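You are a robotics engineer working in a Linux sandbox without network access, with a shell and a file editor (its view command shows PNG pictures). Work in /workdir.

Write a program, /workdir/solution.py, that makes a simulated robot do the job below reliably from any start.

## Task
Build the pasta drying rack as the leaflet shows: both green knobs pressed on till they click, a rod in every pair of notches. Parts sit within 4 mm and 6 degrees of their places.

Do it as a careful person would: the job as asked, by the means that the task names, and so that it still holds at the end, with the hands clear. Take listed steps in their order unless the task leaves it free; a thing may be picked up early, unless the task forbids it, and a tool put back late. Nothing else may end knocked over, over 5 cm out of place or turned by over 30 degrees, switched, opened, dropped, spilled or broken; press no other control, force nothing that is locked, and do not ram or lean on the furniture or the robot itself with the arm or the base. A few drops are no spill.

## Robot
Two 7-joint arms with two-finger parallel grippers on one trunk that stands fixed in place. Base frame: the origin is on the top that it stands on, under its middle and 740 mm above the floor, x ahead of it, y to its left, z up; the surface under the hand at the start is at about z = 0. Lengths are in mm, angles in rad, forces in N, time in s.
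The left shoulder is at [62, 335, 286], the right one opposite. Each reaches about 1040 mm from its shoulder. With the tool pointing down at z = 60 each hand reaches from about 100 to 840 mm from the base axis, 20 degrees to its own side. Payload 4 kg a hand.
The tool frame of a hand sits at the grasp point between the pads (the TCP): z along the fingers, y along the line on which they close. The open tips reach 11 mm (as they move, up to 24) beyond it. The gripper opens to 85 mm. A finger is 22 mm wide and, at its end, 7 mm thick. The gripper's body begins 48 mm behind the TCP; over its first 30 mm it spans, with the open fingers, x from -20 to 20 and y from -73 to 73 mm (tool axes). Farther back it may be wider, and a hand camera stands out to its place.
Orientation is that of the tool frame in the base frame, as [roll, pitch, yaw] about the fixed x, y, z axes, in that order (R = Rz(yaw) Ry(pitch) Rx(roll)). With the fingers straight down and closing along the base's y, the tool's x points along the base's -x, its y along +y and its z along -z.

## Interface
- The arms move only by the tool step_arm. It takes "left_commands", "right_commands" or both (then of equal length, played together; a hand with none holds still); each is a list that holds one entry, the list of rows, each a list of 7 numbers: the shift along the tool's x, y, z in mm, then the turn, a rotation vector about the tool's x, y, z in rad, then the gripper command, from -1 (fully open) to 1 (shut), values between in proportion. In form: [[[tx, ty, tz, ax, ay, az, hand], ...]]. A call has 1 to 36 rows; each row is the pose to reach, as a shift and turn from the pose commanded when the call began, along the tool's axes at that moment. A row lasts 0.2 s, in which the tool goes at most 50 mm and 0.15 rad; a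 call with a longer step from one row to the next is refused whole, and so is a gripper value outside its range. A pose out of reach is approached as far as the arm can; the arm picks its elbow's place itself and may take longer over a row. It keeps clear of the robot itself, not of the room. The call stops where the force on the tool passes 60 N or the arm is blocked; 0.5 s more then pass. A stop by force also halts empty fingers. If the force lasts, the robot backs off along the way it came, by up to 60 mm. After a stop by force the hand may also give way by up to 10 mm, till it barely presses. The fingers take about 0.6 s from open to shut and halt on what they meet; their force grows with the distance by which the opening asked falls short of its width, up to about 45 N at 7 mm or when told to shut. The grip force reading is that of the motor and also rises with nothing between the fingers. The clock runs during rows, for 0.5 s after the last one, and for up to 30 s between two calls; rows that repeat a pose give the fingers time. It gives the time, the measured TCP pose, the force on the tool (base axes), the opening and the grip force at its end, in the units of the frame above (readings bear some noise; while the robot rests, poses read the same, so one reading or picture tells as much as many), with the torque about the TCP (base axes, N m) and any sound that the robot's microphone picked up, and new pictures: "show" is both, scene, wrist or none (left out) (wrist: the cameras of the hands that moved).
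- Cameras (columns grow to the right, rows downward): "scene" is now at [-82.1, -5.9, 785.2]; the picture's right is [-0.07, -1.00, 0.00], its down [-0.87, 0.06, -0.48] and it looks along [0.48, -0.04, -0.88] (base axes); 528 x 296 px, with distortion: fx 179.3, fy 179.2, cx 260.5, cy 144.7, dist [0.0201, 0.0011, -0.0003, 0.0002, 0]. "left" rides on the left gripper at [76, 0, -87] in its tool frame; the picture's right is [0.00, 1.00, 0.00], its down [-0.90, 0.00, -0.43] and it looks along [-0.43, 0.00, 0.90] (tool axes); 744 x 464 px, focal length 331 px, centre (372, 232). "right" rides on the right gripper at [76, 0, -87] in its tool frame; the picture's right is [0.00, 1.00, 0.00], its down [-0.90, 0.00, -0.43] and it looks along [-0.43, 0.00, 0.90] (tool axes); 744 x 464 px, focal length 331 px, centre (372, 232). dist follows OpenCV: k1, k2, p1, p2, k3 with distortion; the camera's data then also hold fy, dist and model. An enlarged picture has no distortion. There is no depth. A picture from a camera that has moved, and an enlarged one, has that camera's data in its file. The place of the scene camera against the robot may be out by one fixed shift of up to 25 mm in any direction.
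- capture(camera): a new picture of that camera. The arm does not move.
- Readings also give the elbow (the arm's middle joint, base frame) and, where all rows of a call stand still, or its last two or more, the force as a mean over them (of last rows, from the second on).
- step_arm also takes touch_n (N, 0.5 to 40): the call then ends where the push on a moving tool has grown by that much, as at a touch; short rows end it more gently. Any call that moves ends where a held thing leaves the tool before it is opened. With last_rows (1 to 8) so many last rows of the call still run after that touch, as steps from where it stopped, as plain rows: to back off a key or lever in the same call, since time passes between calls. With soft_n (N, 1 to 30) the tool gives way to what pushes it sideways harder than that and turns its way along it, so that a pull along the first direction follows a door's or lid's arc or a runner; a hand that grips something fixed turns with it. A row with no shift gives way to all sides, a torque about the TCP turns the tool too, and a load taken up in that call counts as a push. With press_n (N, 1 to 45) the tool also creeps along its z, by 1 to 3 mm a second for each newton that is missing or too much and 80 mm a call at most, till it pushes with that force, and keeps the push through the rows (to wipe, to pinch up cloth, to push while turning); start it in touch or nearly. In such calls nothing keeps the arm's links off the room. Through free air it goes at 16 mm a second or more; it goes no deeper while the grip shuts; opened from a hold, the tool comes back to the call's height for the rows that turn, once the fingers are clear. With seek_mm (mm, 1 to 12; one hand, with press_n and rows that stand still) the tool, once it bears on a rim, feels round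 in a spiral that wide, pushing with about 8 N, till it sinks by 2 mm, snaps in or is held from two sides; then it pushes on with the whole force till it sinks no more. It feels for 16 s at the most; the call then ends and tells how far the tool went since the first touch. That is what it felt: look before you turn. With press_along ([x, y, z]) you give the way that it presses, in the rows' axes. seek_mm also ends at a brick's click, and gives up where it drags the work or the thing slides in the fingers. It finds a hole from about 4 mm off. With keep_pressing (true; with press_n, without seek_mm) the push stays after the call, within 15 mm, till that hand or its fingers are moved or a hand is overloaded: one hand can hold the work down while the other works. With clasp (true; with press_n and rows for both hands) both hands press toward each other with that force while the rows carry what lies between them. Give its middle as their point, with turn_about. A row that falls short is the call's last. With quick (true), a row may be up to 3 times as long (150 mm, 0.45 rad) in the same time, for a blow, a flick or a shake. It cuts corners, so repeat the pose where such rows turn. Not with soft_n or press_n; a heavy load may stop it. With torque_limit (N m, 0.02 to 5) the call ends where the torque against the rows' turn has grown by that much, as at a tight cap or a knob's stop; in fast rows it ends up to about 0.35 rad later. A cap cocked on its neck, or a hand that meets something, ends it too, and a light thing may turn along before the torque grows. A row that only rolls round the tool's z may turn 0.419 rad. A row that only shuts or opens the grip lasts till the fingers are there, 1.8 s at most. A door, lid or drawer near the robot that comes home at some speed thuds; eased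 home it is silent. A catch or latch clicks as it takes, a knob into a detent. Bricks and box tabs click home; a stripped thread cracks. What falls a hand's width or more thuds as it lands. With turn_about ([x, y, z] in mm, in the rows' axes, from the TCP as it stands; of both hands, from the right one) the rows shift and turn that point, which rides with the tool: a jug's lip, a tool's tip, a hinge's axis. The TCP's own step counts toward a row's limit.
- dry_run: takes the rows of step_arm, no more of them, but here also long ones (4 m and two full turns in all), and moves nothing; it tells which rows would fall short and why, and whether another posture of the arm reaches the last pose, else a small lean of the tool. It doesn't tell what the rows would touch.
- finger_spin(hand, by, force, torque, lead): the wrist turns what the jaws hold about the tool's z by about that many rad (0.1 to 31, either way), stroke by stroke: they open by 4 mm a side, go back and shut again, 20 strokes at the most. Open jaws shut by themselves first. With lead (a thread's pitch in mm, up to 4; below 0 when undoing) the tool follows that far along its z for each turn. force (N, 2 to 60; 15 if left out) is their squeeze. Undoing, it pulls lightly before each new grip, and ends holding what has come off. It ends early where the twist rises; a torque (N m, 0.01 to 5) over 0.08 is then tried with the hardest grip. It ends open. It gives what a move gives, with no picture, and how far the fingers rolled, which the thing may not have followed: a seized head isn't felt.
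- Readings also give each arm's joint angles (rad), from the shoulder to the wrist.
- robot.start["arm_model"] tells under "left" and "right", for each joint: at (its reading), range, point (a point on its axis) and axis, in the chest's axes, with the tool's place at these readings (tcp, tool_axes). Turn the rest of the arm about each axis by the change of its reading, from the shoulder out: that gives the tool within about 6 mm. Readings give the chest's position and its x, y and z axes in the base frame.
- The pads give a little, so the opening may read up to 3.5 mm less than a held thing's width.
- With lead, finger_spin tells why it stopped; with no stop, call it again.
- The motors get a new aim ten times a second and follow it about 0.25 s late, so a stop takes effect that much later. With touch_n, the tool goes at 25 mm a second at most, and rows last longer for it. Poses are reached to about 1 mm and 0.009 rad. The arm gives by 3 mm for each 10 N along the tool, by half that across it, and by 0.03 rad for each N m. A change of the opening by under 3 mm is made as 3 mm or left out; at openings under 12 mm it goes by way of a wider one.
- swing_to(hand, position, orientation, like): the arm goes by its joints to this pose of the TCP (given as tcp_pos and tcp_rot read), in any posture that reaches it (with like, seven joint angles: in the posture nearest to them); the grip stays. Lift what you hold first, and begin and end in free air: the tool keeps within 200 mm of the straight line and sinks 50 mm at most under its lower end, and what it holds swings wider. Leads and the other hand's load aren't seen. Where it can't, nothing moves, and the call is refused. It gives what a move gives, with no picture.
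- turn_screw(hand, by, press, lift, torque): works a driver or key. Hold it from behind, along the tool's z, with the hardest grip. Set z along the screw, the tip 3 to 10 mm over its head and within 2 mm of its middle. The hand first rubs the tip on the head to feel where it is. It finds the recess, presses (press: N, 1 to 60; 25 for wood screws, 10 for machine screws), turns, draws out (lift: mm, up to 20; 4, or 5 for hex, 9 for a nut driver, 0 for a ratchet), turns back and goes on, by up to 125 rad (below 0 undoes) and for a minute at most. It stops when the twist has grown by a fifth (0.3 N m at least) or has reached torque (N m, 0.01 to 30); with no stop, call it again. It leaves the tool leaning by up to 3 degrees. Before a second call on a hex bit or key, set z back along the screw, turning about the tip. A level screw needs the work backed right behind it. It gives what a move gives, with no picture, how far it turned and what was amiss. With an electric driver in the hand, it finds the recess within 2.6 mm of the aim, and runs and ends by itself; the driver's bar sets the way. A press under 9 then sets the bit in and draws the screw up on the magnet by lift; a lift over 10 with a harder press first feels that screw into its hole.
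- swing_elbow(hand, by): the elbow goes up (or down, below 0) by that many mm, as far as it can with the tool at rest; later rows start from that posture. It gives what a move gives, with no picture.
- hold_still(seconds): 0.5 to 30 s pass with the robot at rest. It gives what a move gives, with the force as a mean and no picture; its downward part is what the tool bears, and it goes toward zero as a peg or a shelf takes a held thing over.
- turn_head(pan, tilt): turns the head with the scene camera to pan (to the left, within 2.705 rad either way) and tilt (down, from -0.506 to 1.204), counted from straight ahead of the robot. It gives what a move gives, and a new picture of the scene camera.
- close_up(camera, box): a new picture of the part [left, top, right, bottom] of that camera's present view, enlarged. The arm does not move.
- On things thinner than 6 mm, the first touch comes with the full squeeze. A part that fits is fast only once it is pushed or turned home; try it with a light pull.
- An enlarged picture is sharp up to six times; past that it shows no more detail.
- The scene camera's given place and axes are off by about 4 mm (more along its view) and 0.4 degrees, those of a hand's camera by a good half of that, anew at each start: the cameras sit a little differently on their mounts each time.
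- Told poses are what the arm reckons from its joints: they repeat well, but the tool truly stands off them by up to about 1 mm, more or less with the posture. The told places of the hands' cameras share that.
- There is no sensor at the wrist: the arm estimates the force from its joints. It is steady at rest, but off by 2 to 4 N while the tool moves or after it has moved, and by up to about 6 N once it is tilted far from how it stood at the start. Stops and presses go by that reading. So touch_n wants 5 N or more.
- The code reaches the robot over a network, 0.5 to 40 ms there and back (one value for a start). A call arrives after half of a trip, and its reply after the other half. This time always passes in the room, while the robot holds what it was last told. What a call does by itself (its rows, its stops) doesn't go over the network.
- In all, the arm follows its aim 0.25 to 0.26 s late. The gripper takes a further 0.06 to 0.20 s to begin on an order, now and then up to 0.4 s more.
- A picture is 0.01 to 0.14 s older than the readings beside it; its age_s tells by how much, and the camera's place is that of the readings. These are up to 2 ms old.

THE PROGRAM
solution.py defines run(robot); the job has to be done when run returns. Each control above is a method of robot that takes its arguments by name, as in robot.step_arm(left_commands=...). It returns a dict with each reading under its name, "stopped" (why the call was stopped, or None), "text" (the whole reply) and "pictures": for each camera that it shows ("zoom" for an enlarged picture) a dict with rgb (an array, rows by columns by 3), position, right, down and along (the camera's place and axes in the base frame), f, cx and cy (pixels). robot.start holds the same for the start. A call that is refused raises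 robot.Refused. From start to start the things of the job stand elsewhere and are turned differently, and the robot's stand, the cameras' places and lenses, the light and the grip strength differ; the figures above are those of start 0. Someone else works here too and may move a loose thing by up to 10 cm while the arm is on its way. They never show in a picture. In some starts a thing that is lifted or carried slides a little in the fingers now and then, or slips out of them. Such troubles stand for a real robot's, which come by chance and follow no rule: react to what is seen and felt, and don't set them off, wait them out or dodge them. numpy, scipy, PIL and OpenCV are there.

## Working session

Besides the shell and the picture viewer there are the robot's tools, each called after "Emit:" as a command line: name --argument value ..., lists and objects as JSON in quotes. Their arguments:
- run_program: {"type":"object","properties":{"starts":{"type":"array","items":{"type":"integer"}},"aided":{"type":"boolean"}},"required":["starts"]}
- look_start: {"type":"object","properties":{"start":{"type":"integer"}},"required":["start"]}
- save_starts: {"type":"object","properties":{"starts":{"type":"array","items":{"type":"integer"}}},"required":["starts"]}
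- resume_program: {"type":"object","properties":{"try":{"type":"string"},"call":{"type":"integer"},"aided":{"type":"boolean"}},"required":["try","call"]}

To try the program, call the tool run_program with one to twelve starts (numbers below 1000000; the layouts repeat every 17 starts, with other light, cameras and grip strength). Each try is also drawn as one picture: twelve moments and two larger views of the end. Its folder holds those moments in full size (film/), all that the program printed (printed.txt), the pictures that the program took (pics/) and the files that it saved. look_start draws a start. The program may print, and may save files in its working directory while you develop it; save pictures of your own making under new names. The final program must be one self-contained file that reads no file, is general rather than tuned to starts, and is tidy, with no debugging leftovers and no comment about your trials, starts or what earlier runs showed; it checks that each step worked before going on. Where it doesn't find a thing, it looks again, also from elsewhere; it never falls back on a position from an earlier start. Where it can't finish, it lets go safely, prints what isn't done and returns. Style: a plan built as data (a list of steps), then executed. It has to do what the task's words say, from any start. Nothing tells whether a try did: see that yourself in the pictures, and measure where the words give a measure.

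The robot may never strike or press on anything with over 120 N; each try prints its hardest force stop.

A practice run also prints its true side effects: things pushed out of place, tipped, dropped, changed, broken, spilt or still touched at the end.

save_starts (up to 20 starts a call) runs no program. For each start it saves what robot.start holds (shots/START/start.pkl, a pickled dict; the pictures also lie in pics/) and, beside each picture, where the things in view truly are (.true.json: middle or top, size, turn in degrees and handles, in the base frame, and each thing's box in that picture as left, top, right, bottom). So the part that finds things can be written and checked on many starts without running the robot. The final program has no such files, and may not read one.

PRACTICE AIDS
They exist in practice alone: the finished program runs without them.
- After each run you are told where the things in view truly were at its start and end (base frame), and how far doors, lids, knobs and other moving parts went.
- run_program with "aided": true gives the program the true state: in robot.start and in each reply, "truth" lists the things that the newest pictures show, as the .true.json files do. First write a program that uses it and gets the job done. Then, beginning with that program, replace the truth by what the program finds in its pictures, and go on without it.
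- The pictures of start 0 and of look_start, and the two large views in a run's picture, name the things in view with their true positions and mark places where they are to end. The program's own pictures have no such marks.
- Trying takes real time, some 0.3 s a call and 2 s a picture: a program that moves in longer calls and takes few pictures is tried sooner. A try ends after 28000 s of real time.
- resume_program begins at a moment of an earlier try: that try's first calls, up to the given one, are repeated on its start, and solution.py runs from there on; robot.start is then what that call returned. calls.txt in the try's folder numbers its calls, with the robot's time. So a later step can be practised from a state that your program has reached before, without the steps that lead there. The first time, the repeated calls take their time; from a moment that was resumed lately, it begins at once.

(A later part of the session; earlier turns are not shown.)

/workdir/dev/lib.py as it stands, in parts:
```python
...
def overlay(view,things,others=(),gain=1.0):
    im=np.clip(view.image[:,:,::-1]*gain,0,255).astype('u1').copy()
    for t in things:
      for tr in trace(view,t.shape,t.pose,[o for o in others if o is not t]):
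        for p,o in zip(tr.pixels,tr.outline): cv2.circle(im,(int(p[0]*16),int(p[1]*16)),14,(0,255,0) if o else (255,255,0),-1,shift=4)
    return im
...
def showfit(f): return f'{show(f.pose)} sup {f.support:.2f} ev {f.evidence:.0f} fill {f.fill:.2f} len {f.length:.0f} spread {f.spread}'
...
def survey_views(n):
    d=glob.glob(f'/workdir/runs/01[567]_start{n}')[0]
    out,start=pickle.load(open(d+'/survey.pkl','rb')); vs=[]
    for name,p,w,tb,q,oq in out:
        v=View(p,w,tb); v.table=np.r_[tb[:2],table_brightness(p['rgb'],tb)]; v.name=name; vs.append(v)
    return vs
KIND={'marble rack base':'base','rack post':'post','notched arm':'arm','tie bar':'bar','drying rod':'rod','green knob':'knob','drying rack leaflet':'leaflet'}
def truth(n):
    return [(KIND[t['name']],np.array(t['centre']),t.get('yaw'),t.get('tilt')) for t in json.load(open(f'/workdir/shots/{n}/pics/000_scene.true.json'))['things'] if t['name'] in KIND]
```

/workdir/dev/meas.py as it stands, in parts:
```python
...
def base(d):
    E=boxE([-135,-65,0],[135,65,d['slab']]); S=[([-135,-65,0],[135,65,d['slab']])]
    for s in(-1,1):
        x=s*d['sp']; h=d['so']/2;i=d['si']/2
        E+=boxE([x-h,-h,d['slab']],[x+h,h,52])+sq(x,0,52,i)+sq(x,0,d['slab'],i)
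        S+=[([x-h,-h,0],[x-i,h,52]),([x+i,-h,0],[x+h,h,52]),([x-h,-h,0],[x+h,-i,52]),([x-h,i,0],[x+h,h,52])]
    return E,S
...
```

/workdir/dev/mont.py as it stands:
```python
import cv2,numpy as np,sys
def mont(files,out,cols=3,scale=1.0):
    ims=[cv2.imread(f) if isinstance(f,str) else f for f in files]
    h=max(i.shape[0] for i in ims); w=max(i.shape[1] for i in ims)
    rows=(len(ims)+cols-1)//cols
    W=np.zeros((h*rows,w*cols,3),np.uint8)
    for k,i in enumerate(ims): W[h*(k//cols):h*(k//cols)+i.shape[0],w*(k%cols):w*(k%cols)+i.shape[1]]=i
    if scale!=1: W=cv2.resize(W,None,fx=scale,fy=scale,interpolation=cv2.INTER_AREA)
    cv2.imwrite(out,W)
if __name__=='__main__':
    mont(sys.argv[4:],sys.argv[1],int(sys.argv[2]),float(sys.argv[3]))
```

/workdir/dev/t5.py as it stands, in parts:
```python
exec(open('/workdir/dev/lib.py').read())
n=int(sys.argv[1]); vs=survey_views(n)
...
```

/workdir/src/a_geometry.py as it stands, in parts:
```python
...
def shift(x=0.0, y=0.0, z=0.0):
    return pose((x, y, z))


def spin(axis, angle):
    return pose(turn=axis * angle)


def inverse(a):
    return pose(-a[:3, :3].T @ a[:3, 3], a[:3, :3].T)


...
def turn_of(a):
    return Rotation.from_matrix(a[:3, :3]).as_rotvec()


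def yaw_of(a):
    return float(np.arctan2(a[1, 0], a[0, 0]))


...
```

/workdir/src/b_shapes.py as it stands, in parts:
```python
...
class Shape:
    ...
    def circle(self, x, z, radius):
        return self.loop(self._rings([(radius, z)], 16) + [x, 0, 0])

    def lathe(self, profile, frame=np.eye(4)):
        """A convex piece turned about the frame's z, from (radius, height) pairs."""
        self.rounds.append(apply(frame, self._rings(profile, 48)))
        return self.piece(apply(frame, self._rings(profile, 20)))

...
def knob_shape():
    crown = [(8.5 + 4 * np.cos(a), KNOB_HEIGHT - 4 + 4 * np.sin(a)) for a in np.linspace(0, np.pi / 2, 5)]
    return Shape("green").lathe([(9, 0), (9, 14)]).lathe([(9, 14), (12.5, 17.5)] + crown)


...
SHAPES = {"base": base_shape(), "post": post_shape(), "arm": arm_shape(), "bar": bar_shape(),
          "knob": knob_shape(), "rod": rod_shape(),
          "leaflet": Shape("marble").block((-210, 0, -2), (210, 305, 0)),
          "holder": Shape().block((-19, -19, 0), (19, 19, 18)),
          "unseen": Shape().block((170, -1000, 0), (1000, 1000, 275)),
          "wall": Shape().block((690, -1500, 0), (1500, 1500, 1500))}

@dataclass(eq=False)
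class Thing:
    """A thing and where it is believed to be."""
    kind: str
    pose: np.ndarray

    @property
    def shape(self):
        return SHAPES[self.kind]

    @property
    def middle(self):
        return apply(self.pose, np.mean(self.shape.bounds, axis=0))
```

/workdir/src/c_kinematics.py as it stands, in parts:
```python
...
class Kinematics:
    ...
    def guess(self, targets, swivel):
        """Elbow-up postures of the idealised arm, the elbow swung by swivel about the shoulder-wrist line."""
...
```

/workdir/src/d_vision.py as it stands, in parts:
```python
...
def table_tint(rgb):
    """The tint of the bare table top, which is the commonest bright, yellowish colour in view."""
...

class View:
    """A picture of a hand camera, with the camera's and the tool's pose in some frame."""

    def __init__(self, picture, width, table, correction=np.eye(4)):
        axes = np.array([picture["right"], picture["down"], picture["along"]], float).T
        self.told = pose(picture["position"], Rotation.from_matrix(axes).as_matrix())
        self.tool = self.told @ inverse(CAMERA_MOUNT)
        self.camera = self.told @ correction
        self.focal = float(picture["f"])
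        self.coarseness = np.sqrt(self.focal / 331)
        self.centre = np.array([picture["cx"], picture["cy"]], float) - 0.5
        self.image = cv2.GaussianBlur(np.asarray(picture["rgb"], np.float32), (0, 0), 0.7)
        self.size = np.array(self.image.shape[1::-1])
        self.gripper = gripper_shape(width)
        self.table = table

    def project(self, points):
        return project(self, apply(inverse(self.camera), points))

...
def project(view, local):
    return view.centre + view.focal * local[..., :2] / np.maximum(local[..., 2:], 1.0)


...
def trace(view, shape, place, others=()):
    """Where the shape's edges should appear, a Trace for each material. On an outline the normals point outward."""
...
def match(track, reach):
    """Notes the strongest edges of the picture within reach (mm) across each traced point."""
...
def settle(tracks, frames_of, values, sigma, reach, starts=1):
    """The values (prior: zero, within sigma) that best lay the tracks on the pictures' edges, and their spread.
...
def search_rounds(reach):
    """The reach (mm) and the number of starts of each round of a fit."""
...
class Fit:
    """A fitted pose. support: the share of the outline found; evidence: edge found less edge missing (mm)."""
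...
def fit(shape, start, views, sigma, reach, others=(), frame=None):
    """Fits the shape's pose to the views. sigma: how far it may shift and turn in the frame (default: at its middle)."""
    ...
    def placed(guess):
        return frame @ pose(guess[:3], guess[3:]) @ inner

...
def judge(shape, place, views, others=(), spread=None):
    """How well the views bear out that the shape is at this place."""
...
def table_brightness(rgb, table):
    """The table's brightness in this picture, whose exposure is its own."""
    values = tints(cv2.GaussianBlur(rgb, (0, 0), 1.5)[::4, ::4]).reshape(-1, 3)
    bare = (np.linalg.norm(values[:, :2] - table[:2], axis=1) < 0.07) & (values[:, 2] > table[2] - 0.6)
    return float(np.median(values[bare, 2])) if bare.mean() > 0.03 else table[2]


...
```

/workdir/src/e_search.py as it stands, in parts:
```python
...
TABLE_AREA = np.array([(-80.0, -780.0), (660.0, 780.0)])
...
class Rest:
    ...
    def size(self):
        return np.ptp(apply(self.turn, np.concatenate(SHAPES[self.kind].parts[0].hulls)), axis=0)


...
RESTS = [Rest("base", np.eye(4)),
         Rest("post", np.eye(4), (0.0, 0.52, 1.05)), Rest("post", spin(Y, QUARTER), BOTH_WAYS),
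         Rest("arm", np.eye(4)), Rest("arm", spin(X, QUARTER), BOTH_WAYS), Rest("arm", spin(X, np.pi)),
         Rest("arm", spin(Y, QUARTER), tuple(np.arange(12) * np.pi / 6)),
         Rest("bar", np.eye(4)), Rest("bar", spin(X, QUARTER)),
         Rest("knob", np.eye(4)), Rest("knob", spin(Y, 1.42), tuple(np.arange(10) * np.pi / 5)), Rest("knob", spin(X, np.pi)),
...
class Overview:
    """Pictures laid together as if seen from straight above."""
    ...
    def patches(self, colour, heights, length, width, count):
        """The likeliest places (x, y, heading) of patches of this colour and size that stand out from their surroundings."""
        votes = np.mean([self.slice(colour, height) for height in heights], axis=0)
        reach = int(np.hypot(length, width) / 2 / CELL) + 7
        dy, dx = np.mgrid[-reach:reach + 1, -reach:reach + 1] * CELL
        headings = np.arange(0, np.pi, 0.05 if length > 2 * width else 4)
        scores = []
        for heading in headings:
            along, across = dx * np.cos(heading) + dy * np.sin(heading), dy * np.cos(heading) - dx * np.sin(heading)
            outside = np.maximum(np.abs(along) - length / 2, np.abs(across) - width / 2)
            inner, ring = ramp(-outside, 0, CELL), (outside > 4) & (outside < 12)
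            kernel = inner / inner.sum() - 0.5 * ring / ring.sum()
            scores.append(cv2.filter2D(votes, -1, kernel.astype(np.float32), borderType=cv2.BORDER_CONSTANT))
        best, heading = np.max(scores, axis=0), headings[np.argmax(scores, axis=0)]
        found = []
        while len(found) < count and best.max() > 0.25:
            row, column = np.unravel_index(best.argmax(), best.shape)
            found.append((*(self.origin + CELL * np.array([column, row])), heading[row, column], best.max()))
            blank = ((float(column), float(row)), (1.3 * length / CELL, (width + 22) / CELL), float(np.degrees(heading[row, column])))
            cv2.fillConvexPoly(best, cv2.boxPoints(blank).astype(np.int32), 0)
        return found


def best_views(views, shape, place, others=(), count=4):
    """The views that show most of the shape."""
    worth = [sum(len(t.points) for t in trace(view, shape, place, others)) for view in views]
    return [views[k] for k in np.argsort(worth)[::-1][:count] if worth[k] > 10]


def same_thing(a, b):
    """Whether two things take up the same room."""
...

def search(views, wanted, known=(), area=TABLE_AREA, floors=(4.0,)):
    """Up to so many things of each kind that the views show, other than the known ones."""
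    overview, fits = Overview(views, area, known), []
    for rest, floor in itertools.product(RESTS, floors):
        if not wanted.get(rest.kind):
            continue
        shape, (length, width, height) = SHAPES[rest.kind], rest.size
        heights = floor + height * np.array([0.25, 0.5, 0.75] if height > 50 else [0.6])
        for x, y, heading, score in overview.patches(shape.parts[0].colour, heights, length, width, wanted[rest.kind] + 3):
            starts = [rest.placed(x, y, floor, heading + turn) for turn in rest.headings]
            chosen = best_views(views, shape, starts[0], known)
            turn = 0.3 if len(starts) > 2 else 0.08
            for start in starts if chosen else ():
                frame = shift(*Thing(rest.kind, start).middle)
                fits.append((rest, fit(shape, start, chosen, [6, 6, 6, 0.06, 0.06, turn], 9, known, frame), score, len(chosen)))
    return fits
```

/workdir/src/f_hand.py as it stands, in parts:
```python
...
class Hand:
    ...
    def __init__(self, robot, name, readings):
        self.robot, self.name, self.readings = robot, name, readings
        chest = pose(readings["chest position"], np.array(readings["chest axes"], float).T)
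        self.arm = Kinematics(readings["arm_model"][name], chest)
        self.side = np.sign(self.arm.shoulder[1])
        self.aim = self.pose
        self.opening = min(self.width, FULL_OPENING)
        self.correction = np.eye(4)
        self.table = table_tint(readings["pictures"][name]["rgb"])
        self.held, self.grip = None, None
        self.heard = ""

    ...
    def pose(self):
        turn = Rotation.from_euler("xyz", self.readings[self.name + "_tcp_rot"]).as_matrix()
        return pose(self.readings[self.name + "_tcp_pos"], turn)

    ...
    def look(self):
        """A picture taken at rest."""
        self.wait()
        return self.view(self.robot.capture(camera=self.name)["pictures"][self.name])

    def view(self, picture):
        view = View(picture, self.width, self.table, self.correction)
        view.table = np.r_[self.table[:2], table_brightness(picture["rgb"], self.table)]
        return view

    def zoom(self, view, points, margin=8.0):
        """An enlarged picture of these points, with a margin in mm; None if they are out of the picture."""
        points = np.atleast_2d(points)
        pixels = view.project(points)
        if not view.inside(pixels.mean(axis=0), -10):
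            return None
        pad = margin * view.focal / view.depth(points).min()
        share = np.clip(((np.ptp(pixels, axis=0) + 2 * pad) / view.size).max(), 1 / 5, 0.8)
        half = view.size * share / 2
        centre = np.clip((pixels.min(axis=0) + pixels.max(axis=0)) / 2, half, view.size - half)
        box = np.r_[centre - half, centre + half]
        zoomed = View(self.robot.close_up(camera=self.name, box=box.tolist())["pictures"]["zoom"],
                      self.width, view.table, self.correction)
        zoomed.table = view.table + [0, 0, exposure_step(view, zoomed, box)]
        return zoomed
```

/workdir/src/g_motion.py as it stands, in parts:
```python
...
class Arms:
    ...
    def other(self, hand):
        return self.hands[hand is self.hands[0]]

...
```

```bash
cd /workdir && python3 - <<'EOF'
p='/workdir/src/d_vision.py'; s=open(p).read()
s=s.replace('''class View:
    """A picture of a hand camera, with the camera's and the tool's pose in some frame."""

    def __init__(self, picture, width, table, correction=np.eye(4)):
''','''@dataclass(eq=False)
class Camera:
    """A hand camera: the table's tint in its pictures, and how it sits off its told pose."""
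    table: np.ndarray
    correction: np.ndarray = field(default_factory=lambda: np.eye(4))


class View:
    """A picture of a hand camera, with the camera's and the tool's pose in the base frame."""

    def __init__(self, picture, width, source):
''')
s=s.replace('''        self.camera = self.told @ correction
''','''        self.source = source
''')
s=s.replace('''        self.table = table

''','''        self.table = np.r_[source.table[:2], table_brightness(picture["rgb"], source.table)]

    @property
    def camera(self):
        return self.told @ self.source.correction

''')
s+='''

def calibrate(cameras, views, base, others):
    """Corrects the cameras' poses, and the base's, so that all views agree on the base."""
    sigma = np.r_[5, 5, 0.3, 0.001, 0.001, 0.03, np.tile([2, 2, 2.5, 0.004, 0.004, 0.004], len(cameras))]
    level = shift(*base.pose[:2, 3]) @ spin(Z, yaw_of(base.pose))
    values = np.r_[np.zeros(6), np.ravel([[*c.correction[:3, 3], *turn_of(c.correction)] for c in cameras])]

    def poses(guess):
        change, *corrections = (pose(six[:3], six[3:]) for six in guess.reshape(-1, 6))
        return level @ change, dict(zip(cameras, corrections))

    def frames_of(guess):
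        place, corrections = poses(guess)
        return [inverse(t.view.told @ corrections[t.view.source]) @ place for t in tracks]

    base.pose = level
    for reach, starts in search_rounds(7):
        tracks = [match(t, reach) for view in views for t in trace(view, base.shape, base.pose, others)]
        values = settle(tracks, frames_of, values, sigma, reach, starts)[0]
        base.pose, corrections = poses(values)
        for camera in cameras:
            camera.correction = corrections[camera]
'''
open(p,'w').write(s)

p='/workdir/src/b_shapes.py'; s=open(p).read()
s=s.replace('''.lathe([(9, 14), (12.5, 17.5)] + crown)''','''.lathe([(9, 14), (12.5, 17.5)] + crown).circle(0, 0, 4.3)''')
open(p,'w').write(s)

p='/workdir/src/f_hand.py'; s=open(p).read()
s=s.replace('''        self.correction = np.eye(4)
        self.table = table_tint(readings["pictures"][name]["rgb"])
''','''        self.camera = Camera(table_tint(readings["pictures"][name]["rgb"]))
''')
s=s.replace('''        return self.view(self.robot.capture(camera=self.name)["pictures"][self.name])

    def view(self, picture):
        view = View(picture, self.width, self.table, self.correction)
        view.table = np.r_[self.table[:2], table_brightness(picture["rgb"], self.table)]
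        return view
''','''        return View(self.robot.capture(camera=self.name)["pictures"][self.name], self.width, self.camera)
''')
s=s.replace('''["pictures"]["zoom"],
                      self.width, view.table, self.correction)''','''["pictures"]["zoom"], self.width, self.camera)''')
open(p,'w').write(s)

p='/workdir/src/e_search.py'; s=open(p).read()
i=s.index('def search(')
s=s[:i]+'''def sightings(views, wanted, known, area, floors):
    """Fits of each wanted kind, in each way it can lie, wherever the views show a patch of its colour and size."""
    overview = Overview(views, area, known)
    for rest, floor in itertools.product(RESTS, floors):
        if not wanted.get(rest.kind):
            continue
        shape, (length, width, height) = SHAPES[rest.kind], rest.size
        heights = floor + height * np.array([0.25, 0.5, 0.75] if height > 50 else [0.6])
        for x, y, heading in overview.patches(shape.parts[0].colour, heights, length, width, wanted[rest.kind] + 3):
            starts = [rest.placed(x, y, floor, heading + turn) for turn in rest.headings]
            chosen = best_views(views, shape, starts[0], known)
            sigma = [6, 6, 5, 0.05, 0.05, 0.3 if len(starts) > 2 else 0.08]
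            for start in starts if chosen else ():
                yield rest.kind, fit(shape, start, chosen, sigma, 9, known, shift(*Thing(rest.kind, start).middle))


def search(views, wanted, known=(), area=TABLE_AREA, floors=(4.0,)):
    """Up to so many things of each kind that the views show, other than the known ones."""
    found = []
    for kind, result in sorted(sightings(views, wanted, known, area, floors), key=lambda item: -item[1].evidence):
        thing = Thing(kind, result.pose)
        if (result.support > 0.55 and result.fill > 0.3 and sum(other.kind == kind for other in found) < wanted[kind]
                and not any(same_thing(thing, other) for other in [*known, *found])):
            found.append(thing)
            DEBUG('found', kind, result)
    return found


def find_leaflet(views):
    """The leaflet, which leans back from a long white strip on the table; None if it isn't seen."""
    shape, fits = SHAPES["leaflet"], [Fit(None)]
    for x, y, heading in Overview(views, TABLE_AREA).patches("marble", [3], 420, 14, 4):
        away = heading + (np.pi if x * np.sin(heading) - y * np.cos(heading) > 0 else 0)
        foot = shift(x, y) @ spin(Z, away) @ shift(y=-6)
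        fits.append(fit(shape, foot @ spin(X, np.pi / 3), views, [15, 8, 1, 0.02, 0.002, 0.04], 14, frame=foot))
    best = max(fits, key=lambda result: result.evidence)
    DEBUG('found', 'leaflet', best)
    return Thing("leaflet", best.pose) if best.support > 0.4 else None
'''
s=s.replace(", heading[row, column], best.max()))",", heading[row, column]))")
open(p,'w').write(s)

p='/workdir/dev/lib.py'; s=open(p).read()
s=s.replace('''vs=[]
    for name,p,w,tb,q,oq in out:
        v=View(p,w,tb); v.table=np.r_[tb[:2],table_brightness(p['rgb'],tb)]; v.name=name; vs.append(v)
    return vs''','''vs=[]; cams={}
    for name,p,w,tb,q,oq in out:
        v=View(p,w,cams.setdefault(name,Camera(tb))); v.name=name; vs.append(v)
    return vs,[cams['left'],cams['right']]''')
open(p,'w').write(s)
EOF
cat > dev/t6.py <<'EOF'
exec(open('/workdir/dev/lib.py').read())
cv2.setNumThreads(1)
for n in map(int,sys.argv[1:]):
    vs,cams=survey_views(n); t0=time.time(); T=truth(n); out=[]
    def DEBUG(tag,kind,f):
        if f.pose is None: out.append(f'  {kind} NONE'); return
        th=Thing(kind,f.pose); m=th.middle
        d=[(np.linalg.norm(m-c),i) for i,(k,c,_,_) in enumerate(T) if k==kind]
        dd,i=min(d) if d else (999,None); tilt=np.degrees(np.arccos(f.pose[2,2]))
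        if kind=='rod': tilt=np.degrees(np.arcsin(f.pose[2,0]))
        bad=dd>(4 if kind!='leaflet' else 14) or f.support<.7 or (abs(tilt)>3 and kind!='leaflet')
        if bad or '-v' in os.environ.get('V',''): out.append(f'  {kind:5s} err={(m-T[i][1]).round(1) if i is not None else m.round()} tilt={tilt:.0f} sup={f.support:.2f} fill={f.fill:.2f} ev={f.evidence:.0f}')
    b=search(vs,dict(base=1)); out=[]
    calibrate(cams,vs,b[0],[])
    DEBUG('','base',judge(b[0].shape,b[0].pose,vs))
    lf=find_leaflet(vs)
    th=search(vs,dict(post=2,arm=2,bar=1,knob=2,rod=6),b+([lf] if lf else []))
    print(n,len(th),f'{time.time()-t0:.0f}s',[np.r_[c.correction[:3,3],turn_of(c.correction)*1000].round(1).tolist() for c in cams]); print('\n'.join(out),flush=True)
EOF
export OMP_NUM_THREADS=1 OPENBLAS_NUM_THREADS=1; (python3 dev/t6.py 0 1 2 3 4 5 6 7 8 > /tmp/a.txt & python3 dev/t6.py 9 10 11 12 13 14 15 16 > /tmp/b.txt; wait); cat /tmp/a.txt /tmp/b.txt
```

```text
0 13 36s [[-0.3, 0.5, -3.2, 0.6, 1.4, 2.0], [-2.1, 1.9, 2.7, 3.2, 4.6, 0.0]]
  leaflet err=[-19.9  -0.3   5.4] tilt=61 sup=0.92 fill=0.98 ev=3795
  rod   err=[-0.  -6.5 -2.5] tilt=0 sup=0.87 fill=0.94 ev=1407
  rod   err=[  0.2 -10.4  -4.9] tilt=-2 sup=0.76 fill=0.88 ev=1072
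  rod   err=[-0.9 -8.9 -0.8] tilt=1 sup=0.84 fill=0.55 ev=1063
  rod   err=[-1.5 -4.3 -3.4] tilt=-1 sup=0.69 fill=0.90 ev=731
  rod   err=[-2.8 -5.8 -5.1] tilt=-2 sup=0.70 fill=0.91 ev=662Traceback (most recent call last):
  File "/workdir/dev/t6.py", line 14, in <module>
    calibrate(cams,vs,b[0],[])
                      ~^^^
IndexError: list index out of range
Traceback (most recent call last):
  File "/workdir/dev/t6.py", line 14, in <module>
    calibrate(cams,vs,b[0],[])
                      ~^^^
IndexError: list index out of range
```

```bash
cd /workdir && cat > dev/t8.py <<'EOF'
exec(open('/workdir/dev/lib.py').read())
cv2.setNumThreads(1)
for n in range(17):
    vs,cams=survey_views(n); T=truth(n); c=[t for t in T if t[0]=='base'][0][1]
    r=sorted(sightings(vs,dict(base=1),(),TABLE_AREA,(0.,)),key=lambda i:-i[1].evidence)
    print(n,[(round(np.linalg.norm(f.pose[:2,3]-c[:2])),round(f.support,2),round(f.fill,2),round(f.evidence)) for k,f in r],[c.table.round(2).tolist() for c in cams])
EOF
python3 dev/t8.py
```

```text
0 [(2, 0.71, 0.67, 2903), (303, 0.55, 0.53, 370)] [[0.14000000059604645, 0.27000001072883606, 5.070000171661377], [0.10999999940395355, 0.25999999046325684, 5.099999904632568]]
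1 [(4, 0.48, 0.5, 402), (268, 0.43, 0.35, -329), (267, 0.39, 0.35, -698)] [[0.18000000715255737, 0.2800000011920929, 5.079999923706055], [0.20000000298023224, 0.23000000417232513, 5.090000152587891]]
2 [(3, 0.61, 0.64, 1826), (732, 0.39, 0.15, -435), (291, 0.43, 0.38, -468), (795, 0.2, 0.45, -558)] [[0.20000000298023224, 0.2800000011920929, 5.139999866485596], [0.1599999964237213, 0.25999999046325684, 5.230000019073486]]
3 [(2, 0.56, 0.61, 1310), (274, 0.49, 0.5, 77), (765, 0.17, 0.45, -649), (272, 0.16, 0.24, -2593)] [[0.10999999940395355, 0.17000000178813934, 5.019999980926514], [0.1599999964237213, 0.20999999344348907, 5.170000076293945]]
4 [(1, 0.71, 0.68, 3011), (263, 0.43, 0.52, -335), (261, 0.34, 0.4, -780), (181, 0.24, 0.35, -1780)] [[0.12999999523162842, 0.25, 4.949999809265137], [0.15000000596046448, 0.23999999463558197, 5.039999961853027]]
5 [(0, 0.52, 0.57, 933), (309, 0.43, 0.47, -323), (766, 0.3, 0.12, -769), (287, 0.37, 0.41, -797)] [[0.2199999988079071, 0.30000001192092896, 5.059999942779541], [0.1899999976158142, 0.28999999165534973, 5.059999942779541]]
6 [(1, 0.66, 0.6, 2360), (298, 0.53, 0.52, 407), (278, 0.45, 0.49, -183), (311, 0.32, 0.09, -1593)] [[0.11999999731779099, 0.27000001072883606, 5.099999904632568], [0.1899999976158142, 0.3100000023841858, 5.159999847412109]]
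7 [(3, 0.63, 0.66, 1728), (310, 0.44, 0.41, -142), (302, 0.43, 0.4, -341), (771, 0.24, 0.18, -737)] [[0.15000000596046448, 0.25, 4.96999979019165], [0.10999999940395355, 0.23999999463558197, 5.070000171661377]]
8 [(6, 0.54, 0.61, 1007), (278, 0.44, 0.49, -377), (740, 0.06, 0.35, -970), (373, 0.16, 0.12, -2279)] [[0.18000000715255737, 0.2800000011920929, 5.050000190734863], [0.1899999976158142, 0.2800000011920929, 5.239999771118164]]
9 [(3, 0.53, 0.42, 818), (320, 0.39, 0.48, -630), (268, 0.28, 0.44, -1720), (333, 0.25, 0.08, -1722)] [[0.18000000715255737, 0.3100000023841858, 5.289999961853027], [0.1899999976158142, 0.33000001311302185, 5.130000114440918]]
10 [(2, 0.77, 0.66, 3477), (292, 0.39, 0.61, -556), (301, 0.37, 0.12, -1100), (355, 0.25, 0.44, -1477)] [[0.17000000178813934, 0.3100000023841858, 5.03000020980835], [0.17000000178813934, 0.3100000023841858, 5.110000133514404]]
11 [(2, 0.6, 0.57, 1917), (311, 0.43, 0.46, -344), (343, 0.39, 0.18, -947), (337, 0.22, 0.09, -2113)] [[0.1599999964237213, 0.30000001192092896, 5.190000057220459], [0.15000000596046448, 0.2800000011920929, 5.150000095367432]]
12 [(1, 0.7, 0.63, 2794), (283, 0.41, 0.53, -292), (303, 0.36, 0.48, -732), (311, 0.2, 0.23, -2103)] [[0.07999999821186066, 0.25, 5.130000114440918], [0.15000000596046448, 0.2800000011920929, 5.090000152587891]]
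13 [(2, 0.69, 0.69, 2643), (274, 0.47, 0.47, -208), (344, 0.21, 0.09, -1936), (247, 0.23, 0.24, -2101)] [[0.1899999976158142, 0.27000001072883606, 5.059999942779541], [0.1599999964237213, 0.25999999046325684, 5.329999923706055]]
14 [(1, 0.68, 0.64, 2685), (315, 0.44, 0.5, -245), (402, 0.44, 0.16, -585)] [[0.18000000715255737, 0.2800000011920929, 5.159999847412109], [0.15000000596046448, 0.25999999046325684, 5.119999885559082]]
15 [(1, 0.67, 0.51, 2489), (282, 0.5, 0.44, 239), (289, 0.44, 0.48, -244), (250, 0.36, 0.25, -1092)] [[0.2199999988079071, 0.3100000023841858, 5.150000095367432], [0.1899999976158142, 0.30000001192092896, 5.090000152587891]]
16 [(2, 0.66, 0.67, 1802), (317, 0.57, 0.51, 651), (329, 0.38, 0.22, -459), (872, 0.05, 0.47, -2088)] [[0.1599999964237213, 0.2800000011920929, 5.130000114440918], [0.17000000178813934, 0.28999999165534973, 5.199999809265137]]
```

```bash
cd /workdir && cat > dev/t9.py <<'EOF'
exec(open('/workdir/dev/lib.py').read())
def DEBUG(tag,kind,f): print(kind,showfit(f))
n=int(sys.argv[1]); vs,cams=survey_views(n)
k,f=max(sightings(vs,dict(base=1),(),TABLE_AREA,(0.,)),key=lambda i:i[1].evidence); b=Thing('base',f.pose)
calibrate(cams,vs,b,[]); print(showfit(judge(b.shape,b.pose,vs)),[np.r_[c.correction[:3,3],turn_of(c.correction)*1000].round(1).tolist() for c in cams])
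th=search(vs,dict(rod=6),[b])
print([t for t in truth(n) if t[0] in('rod','base')])
ims=[overlay(v,[b]+th,[b]+th) for v in vs[:5]+[vs[9]]]
cv2.imwrite('/workdir/pics/m.png',np.vstack([np.hstack(ims[i:i+2])[:340] for i in (0,2,4)]))
EOF
python3 dev/t9.py 0
```

```text
[306.69 -71.95  -0.03] rpy[-0.03  0.01 94.89] sup 0.85 ev 6745 fill 0.66 len 7440 spread None [[-0.3, 0.5, -3.2, 0.6, 1.4, 2.0], [-2.1, 2.0, 2.7, 3.2, 4.6, -0.0]]
rod [ 394.99 -400.36   23.49] rpy[-1.26 -0.52 89.82] sup 0.87 ev 1393 fill 0.95 len 1845 spread [0.078 0.738 0.555 0.006 0.049 0.001]
rod [ 354.72 -394.51   25.22] rpy[ 0.12 -0.48 89.8 ] sup 0.89 ev 1182 fill 0.80 len 1485 spread [0.087 0.507 0.416 0.004 0.05  0.001]
rod [ 435.19 -401.05   20.82] rpy[-0.6   1.66 90.13] sup 0.77 ev 1107 fill 0.89 len 1957 spread [0.066 0.859 0.51  0.007 0.05  0.001]
rod [ 314.15 -395.59   25.82] rpy[ 0.63 -1.25 89.79] sup 0.83 ev 1058 fill 0.57 len 1575 spread [0.145 0.655 0.591 0.007 0.049 0.002]
rod [ 273.44 -398.18   22.54] rpy[-0.81  1.29 90.32] sup 0.70 ev 746 fill 0.90 len 1705 spread [0.173 0.8   0.517 0.007 0.049 0.002]
rod [ 232.13 -399.97   20.78] rpy[ 0.32  1.67 90.6 ] sup 0.70 ev 672 fill 0.91 len 1472 spread [0.269 0.753 0.62  0.008 0.05  0.004]
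[('base', array([307., -72.,  26.]), -85.0, 0), ('rod', array([ 235., -394.,   26.]), 180.0, 90), ('rod', array([ 275., -394.,   26.]), 180.0, 90), ('rod', array([ 315., -394.,   26.]), 180.0, 90), ('rod', array([ 355., -394.,   26.]), 180.0, 90), ('rod', array([ 395., -394.,   26.]), 180.0, 90), ('rod', array([ 435., -394.,   26.]), 180.0, 90)]
```

View /workdir/pics/m.png

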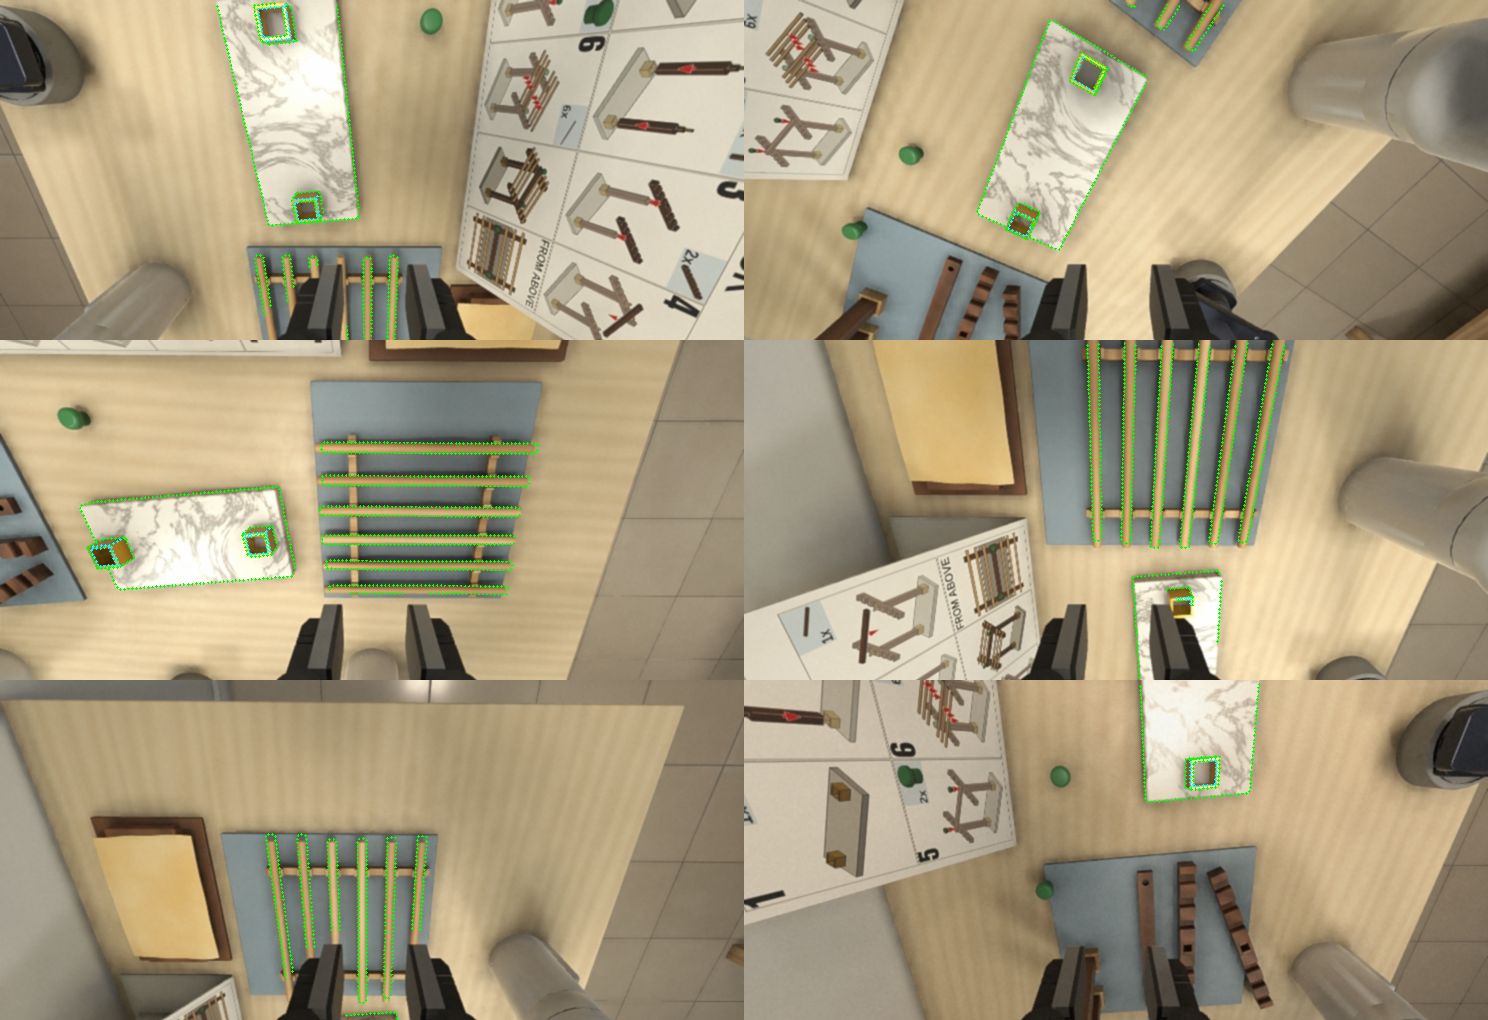

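```bash
cd /workdir && cat >> src/e_search.py <<'EOF'


def find_base(cameras, views, known=()):
    """The base, with the cameras calibrated on it; None if it isn't seen."""
    before = [camera.correction for camera in cameras]
    for _, result in sorted(sightings(views, {"base": 1}, known, TABLE_AREA, (0.0,)), key=lambda item: -item[1].evidence)[:2]:
        base = Thing("base", result.pose)
        calibrate(cameras, views, base, known)
        verdict = judge(base.shape, base.pose, views, known)
        DEBUG('found', 'base', verdict)
        if verdict.support > 0.6:
            return base
        for camera, correction in zip(cameras, before):
            camera.correction = correction
    return None
EOF
python3 - <<'EOF'
p='/workdir/dev/t6.py'; s=open(p).read()
s=s.replace('''    b=search(vs,dict(base=1)); out=[]
    calibrate(cams,vs,b[0],[])
    DEBUG('','base',judge(b[0].shape,b[0].pose,vs))
''','''    b=[find_base(cams,vs)]
''').replace("dd>(4 if kind!='leaflet' else 14) or f.support<.7","dd>(7 if kind!='leaflet' else 24) or f.support<.66")
open(p,'w').write(s)
EOF
export OMP_NUM_THREADS=1 OPENBLAS_NUM_THREADS=1; (python3 dev/t6.py 0 1 2 3 4 5 6 7 8 > /tmp/a.txt & python3 dev/t6.py 9 10 11 12 13 14 15 16 > /tmp/b.txt; wait); cat /tmp/a.txt /tmp/b.txt
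```

```text
0 13 40s [[-0.3, 0.5, -3.2, 0.6, 1.4, 2.0], [-2.1, 2.0, 2.7, 3.2, 4.6, -0.0]]
  rod   err=[ 0.2 -7.  -5.2] tilt=-2 sup=0.77 fill=0.89 ev=1107
  rod   err=[-2.9 -6.  -5.2] tilt=-2 sup=0.70 fill=0.91 ev=672
9 13 41s [[0.5, 1.3, -0.6, 4.8, 0.3, -2.3], [0.3, 1.6, -2.3, 3.1, 8.6, -4.6]]
  arm   err=[-1.  -1.   0.2] tilt=6 sup=0.91 fill=0.93 ev=3837
  bar   err=[-1.  -0.8  1.2] tilt=3 sup=0.93 fill=0.84 ev=2140
  rod   err=[ -2.1  -5.7 -26.2] tilt=-2 sup=0.78 fill=0.83 ev=1134
  rod   err=[ -8.3   0.6 -21.9] tilt=-1 sup=0.72 fill=0.47 ev=1048
  rod   err=[ -1.6  -5.8 -16. ] tilt=3 sup=0.69 fill=0.88 ev=752
  knob  err=[-0.5 -0.1 -0.9] tilt=4 sup=0.80 fill=0.68 ev=233
10 13 45s [[1.4, -0.2, -1.7, 1.8, 0.8, 4.1], [0.6, -0.1, -3.1, -1.9, -3.5, 0.8]]
  leaflet err=[558. -81. 136.] tilt=61 sup=0.91 fill=0.98 ev=3774
  bar   err=[-0.5 -0.9 -1.1] tilt=3 sup=0.98 fill=0.91 ev=2554
  rod   err=[-1.3 -8.6  0. ] tilt=0 sup=0.87 fill=0.96 ev=1090
  knob  err=[-1.7 -0.1 -0.1] tilt=82 sup=0.94 fill=0.88 ev=408
11 13 42s [[-1.6, -1.2, 3.6, 2.4, -1.5, -0.8], [1.1, 0.9, -0.5, 4.5, 3.8, 2.7]]
  leaflet err=[611. -69. 138.] tilt=60 sup=0.91 fill=0.99 ev=3639
  bar   err=[1.3 0.4 5. ] tilt=5 sup=0.94 fill=0.90 ev=2325
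  rod   err=[-1.2 -7.8 -2.9] tilt=-1 sup=0.86 fill=0.92 ev=1284
  post  err=[-100.5  -31.5 -127.3] tilt=92 sup=0.67 fill=0.67 ev=1086
  rod   err=[ -0.9 -10.5  -4.8] tilt=-2 sup=0.72 fill=0.89 ev=905
  rod   err=[-2.3 -2.1 -2.8] tilt=-0 sup=0.64 fill=0.90 ev=497
  rod   err=[-2.9 -3.7 -3. ] tilt=1 sup=0.60 fill=0.91 ev=389
12 13 43s [[0.2, 0.2, -4.6, -1.9, -1.1, -3.2], [-1.0, 0.8, 1.0, -0.1, -0.5, 1.0]]
  leaflet err=[610.  20. 138.] tilt=61 sup=0.90 fill=0.97 ev=3489
  rod   err=[  0.4 -10.4  -5.2] tilt=-3 sup=0.77 fill=0.83 ev=1179
13 13 45s [[3.2, 2.7, -0.9, -1.3, -1.6, 2.7], [-0.7, 1.3, -0.8, 2.5, 0.4, 2.0]]
  rod   err=[ -2.  -12.3  -1.7] tilt=-1 sup=0.94 fill=0.79 ev=1624
14 13 38s [[-1.2, -0.1, -0.9, -2.3, 4.2, 2.9], [-1.1, 1.2, 3.7, 3.6, 1.2, -3.0]]
  leaflet err=[608. -80. 136.] tilt=61 sup=0.83 fill=0.96 ev=3405
  rod   err=[ -1.9 -11.   -6.3] tilt=-2 sup=0.80 fill=0.88 ev=1140
  knob  err=[-1.2 -1.2 -0.4] tilt=4 sup=0.96 fill=0.96 ev=379
  knob  err=[-0.3 -0.6 -2. ] tilt=5 sup=0.91 fill=0.96 ev=271
  post  err=[-0.7  0.3 -1.4] tilt=0 sup=0.64 fill=0.79 ev=193
15 13 40s [[0.7, -0.4, 4.7, 1.4, -1.1, 0.8], [-0.0, 2.7, -2.1, 4.1, 1.1, 4.6]]
  bar   err=[-0.2  0.5 -2.1] tilt=4 sup=0.95 fill=0.92 ev=2566
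  rod   err=[  0.3 -10.8  -8.9] tilt=-4 sup=0.76 fill=0.86 ev=1220
  rod   err=[ 0.1 -7.3 -3.3] tilt=-2 sup=0.79 fill=0.86 ev=1056
  knob  err=[196.7 288.   -6.8] tilt=179 sup=0.84 fill=0.72 ev=346
  knob  err=[0.9 1.2 7.1] tilt=175 sup=0.87 fill=0.99 ev=344
16 13 40s [[-2.0, -1.2, 5.9, 1.0, 1.9, -4.1], [-2.6, 0.1, 2.1, 0.5, -1.1, 2.9]]
  leaflet err=[610. 220. 137.] tilt=61 sup=0.65 fill=0.96 ev=2148
  arm   err=[ 0.4  0.9 -0.1] tilt=5 sup=1.00 fill=0.86 ev=3023
  bar   err=[1.6 0.6 1.5] tilt=3 sup=0.98 fill=0.97 ev=2672
  rod   err=[-0.8  3.3 -7.3] tilt=2 sup=0.73 fill=0.85 ev=1081
  rod   err=[ -0.4   5.7 -10.7] tilt=1 sup=0.60 fill=0.77 ev=586Traceback (most recent call last):
  File "/workdir/dev/t6.py", line 15, in <module>
    th=search(vs,dict(post=2,arm=2,bar=1,knob=2,rod=6),b+([lf] if lf else []))
  File "/workdir/src/e_search.py", line 117, in search
    for kind, result in sorted(sightings(views, wanted, known, area, floors), key=lambda item: -item[1].evidence):
                        ~~~~~~^^^^^^^^^^^^^^^^^^^^^^^^^^^^^^^^^^^^^^^^^^^^^^^^^^^^^^^^^^^^^^^^^^^^^^^^^^^^^^^^^^^
  File "/workdir/src/e_search.py", line 100, in sightings
    overview = Overview(views, area, known)
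  File "/workdir/src/e_search.py", line 45, in __init__
    self.open = [view.unhidden(known) for view in views]
                 ~~~~~~~~~~~~~^^^^^^^
  File "/workdir/src/d_vision.py", line 104, in unhidden
    for shape, place in [(self.gripper, self.tool)] + [(thing.shape, thing.pose) for thing in things]:
                                                        ^^^^^^^^^^^
AttributeError: 'NoneType' object has no attribute 'shape'
```

```bash
cd /workdir && cat > dev/t9.py <<'EOF'
exec(open('/workdir/dev/lib.py').read())
def DEBUG(tag,kind,f): print(kind,showfit(f))
n=int(sys.argv[1]); vs,cams=survey_views(n)
k,f=max(sightings(vs,dict(base=1),(),TABLE_AREA,(0.,)),key=lambda i:i[1].evidence); b=Thing('base',f.pose)
calibrate(cams,vs,b,[]); print(showfit(judge(b.shape,b.pose,vs)),[np.r_[c.correction[:3,3],turn_of(c.correction)*1000].round(1).tolist() for c in cams])
ims=[]
for v in vs:
    j=judge(b.shape,b.pose,[v]); print(v.name,showfit(j))
    if j.length>100:
        c=np.int32(v.project(b.middle)); im=cv2.copyMakeBorder(overlay(v,[b],[b]),400,400,400,400,0)[c[1]+250:c[1]+550,c[0]+250:c[0]+550]; ims.append(cv2.resize(im,None,fx=1.5,fy=1.5))
ims+=[ims[0]*0]*(8-len(ims))
cv2.imwrite('/workdir/pics/m.png',np.vstack([np.hstack(ims[:4]),np.hstack(ims[4:8])]))
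EOF
python3 dev/t9.py 1
```

```text
[ 342.17 -181.17   -0.13] rpy[ 0.01  0.03 38.77] sup 0.59 ev 1943 fill 0.46 len 6155 spread None [[-1.6, 0.8, -2.6, 3.2, 1.7, 2.9], [-0.5, 2.6, -4.5, -0.5, 2.0, 5.6]]
right [ 342.17 -181.17   -0.13] rpy[ 0.01  0.03 38.77] sup 0.75 ev 807 fill 0.80 len 1034 spread None
right [ 342.17 -181.17   -0.13] rpy[ 0.01  0.03 38.77] sup 0.50 ev 159 fill 0.30 len 1051 spread None
right [ 342.17 -181.17   -0.13] rpy[ 0.01  0.03 38.77] sup 0.37 ev -156 fill 0.44 len 1179 spread None
right [ 342.17 -181.17   -0.13] rpy[ 0.01  0.03 38.77] sup 0.61 ev 203 fill 0.54 len 908 spread None
right [ 342.17 -181.17   -0.13] rpy[ 0.01  0.03 38.77] sup 0.52 ev 55 fill 0.44 len 338 spread None
left [ 342.17 -181.17   -0.13] rpy[ 0.01  0.03 38.77] sup 0.00 ev 0 fill 0.00 len 0 spread None
left [ 342.17 -181.17   -0.13] rpy[ 0.01  0.03 38.77] sup 0.75 ev 119 fill 0.14 len 244 spread None
left [ 342.17 -181.17   -0.13] rpy[ 0.01  0.03 38.77] sup 0.69 ev 366 fill 0.30 len 585 spread None
left [ 342.17 -181.17   -0.13] rpy[ 0.01  0.03 38.77] sup 0.74 ev 381 fill 0.40 len 764 spread None
left [ 342.17 -181.17   -0.13] rpy[ 0.01  0.03 38.77] sup 0.55 ev 9 fill 0.28 len 51 spread None
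```

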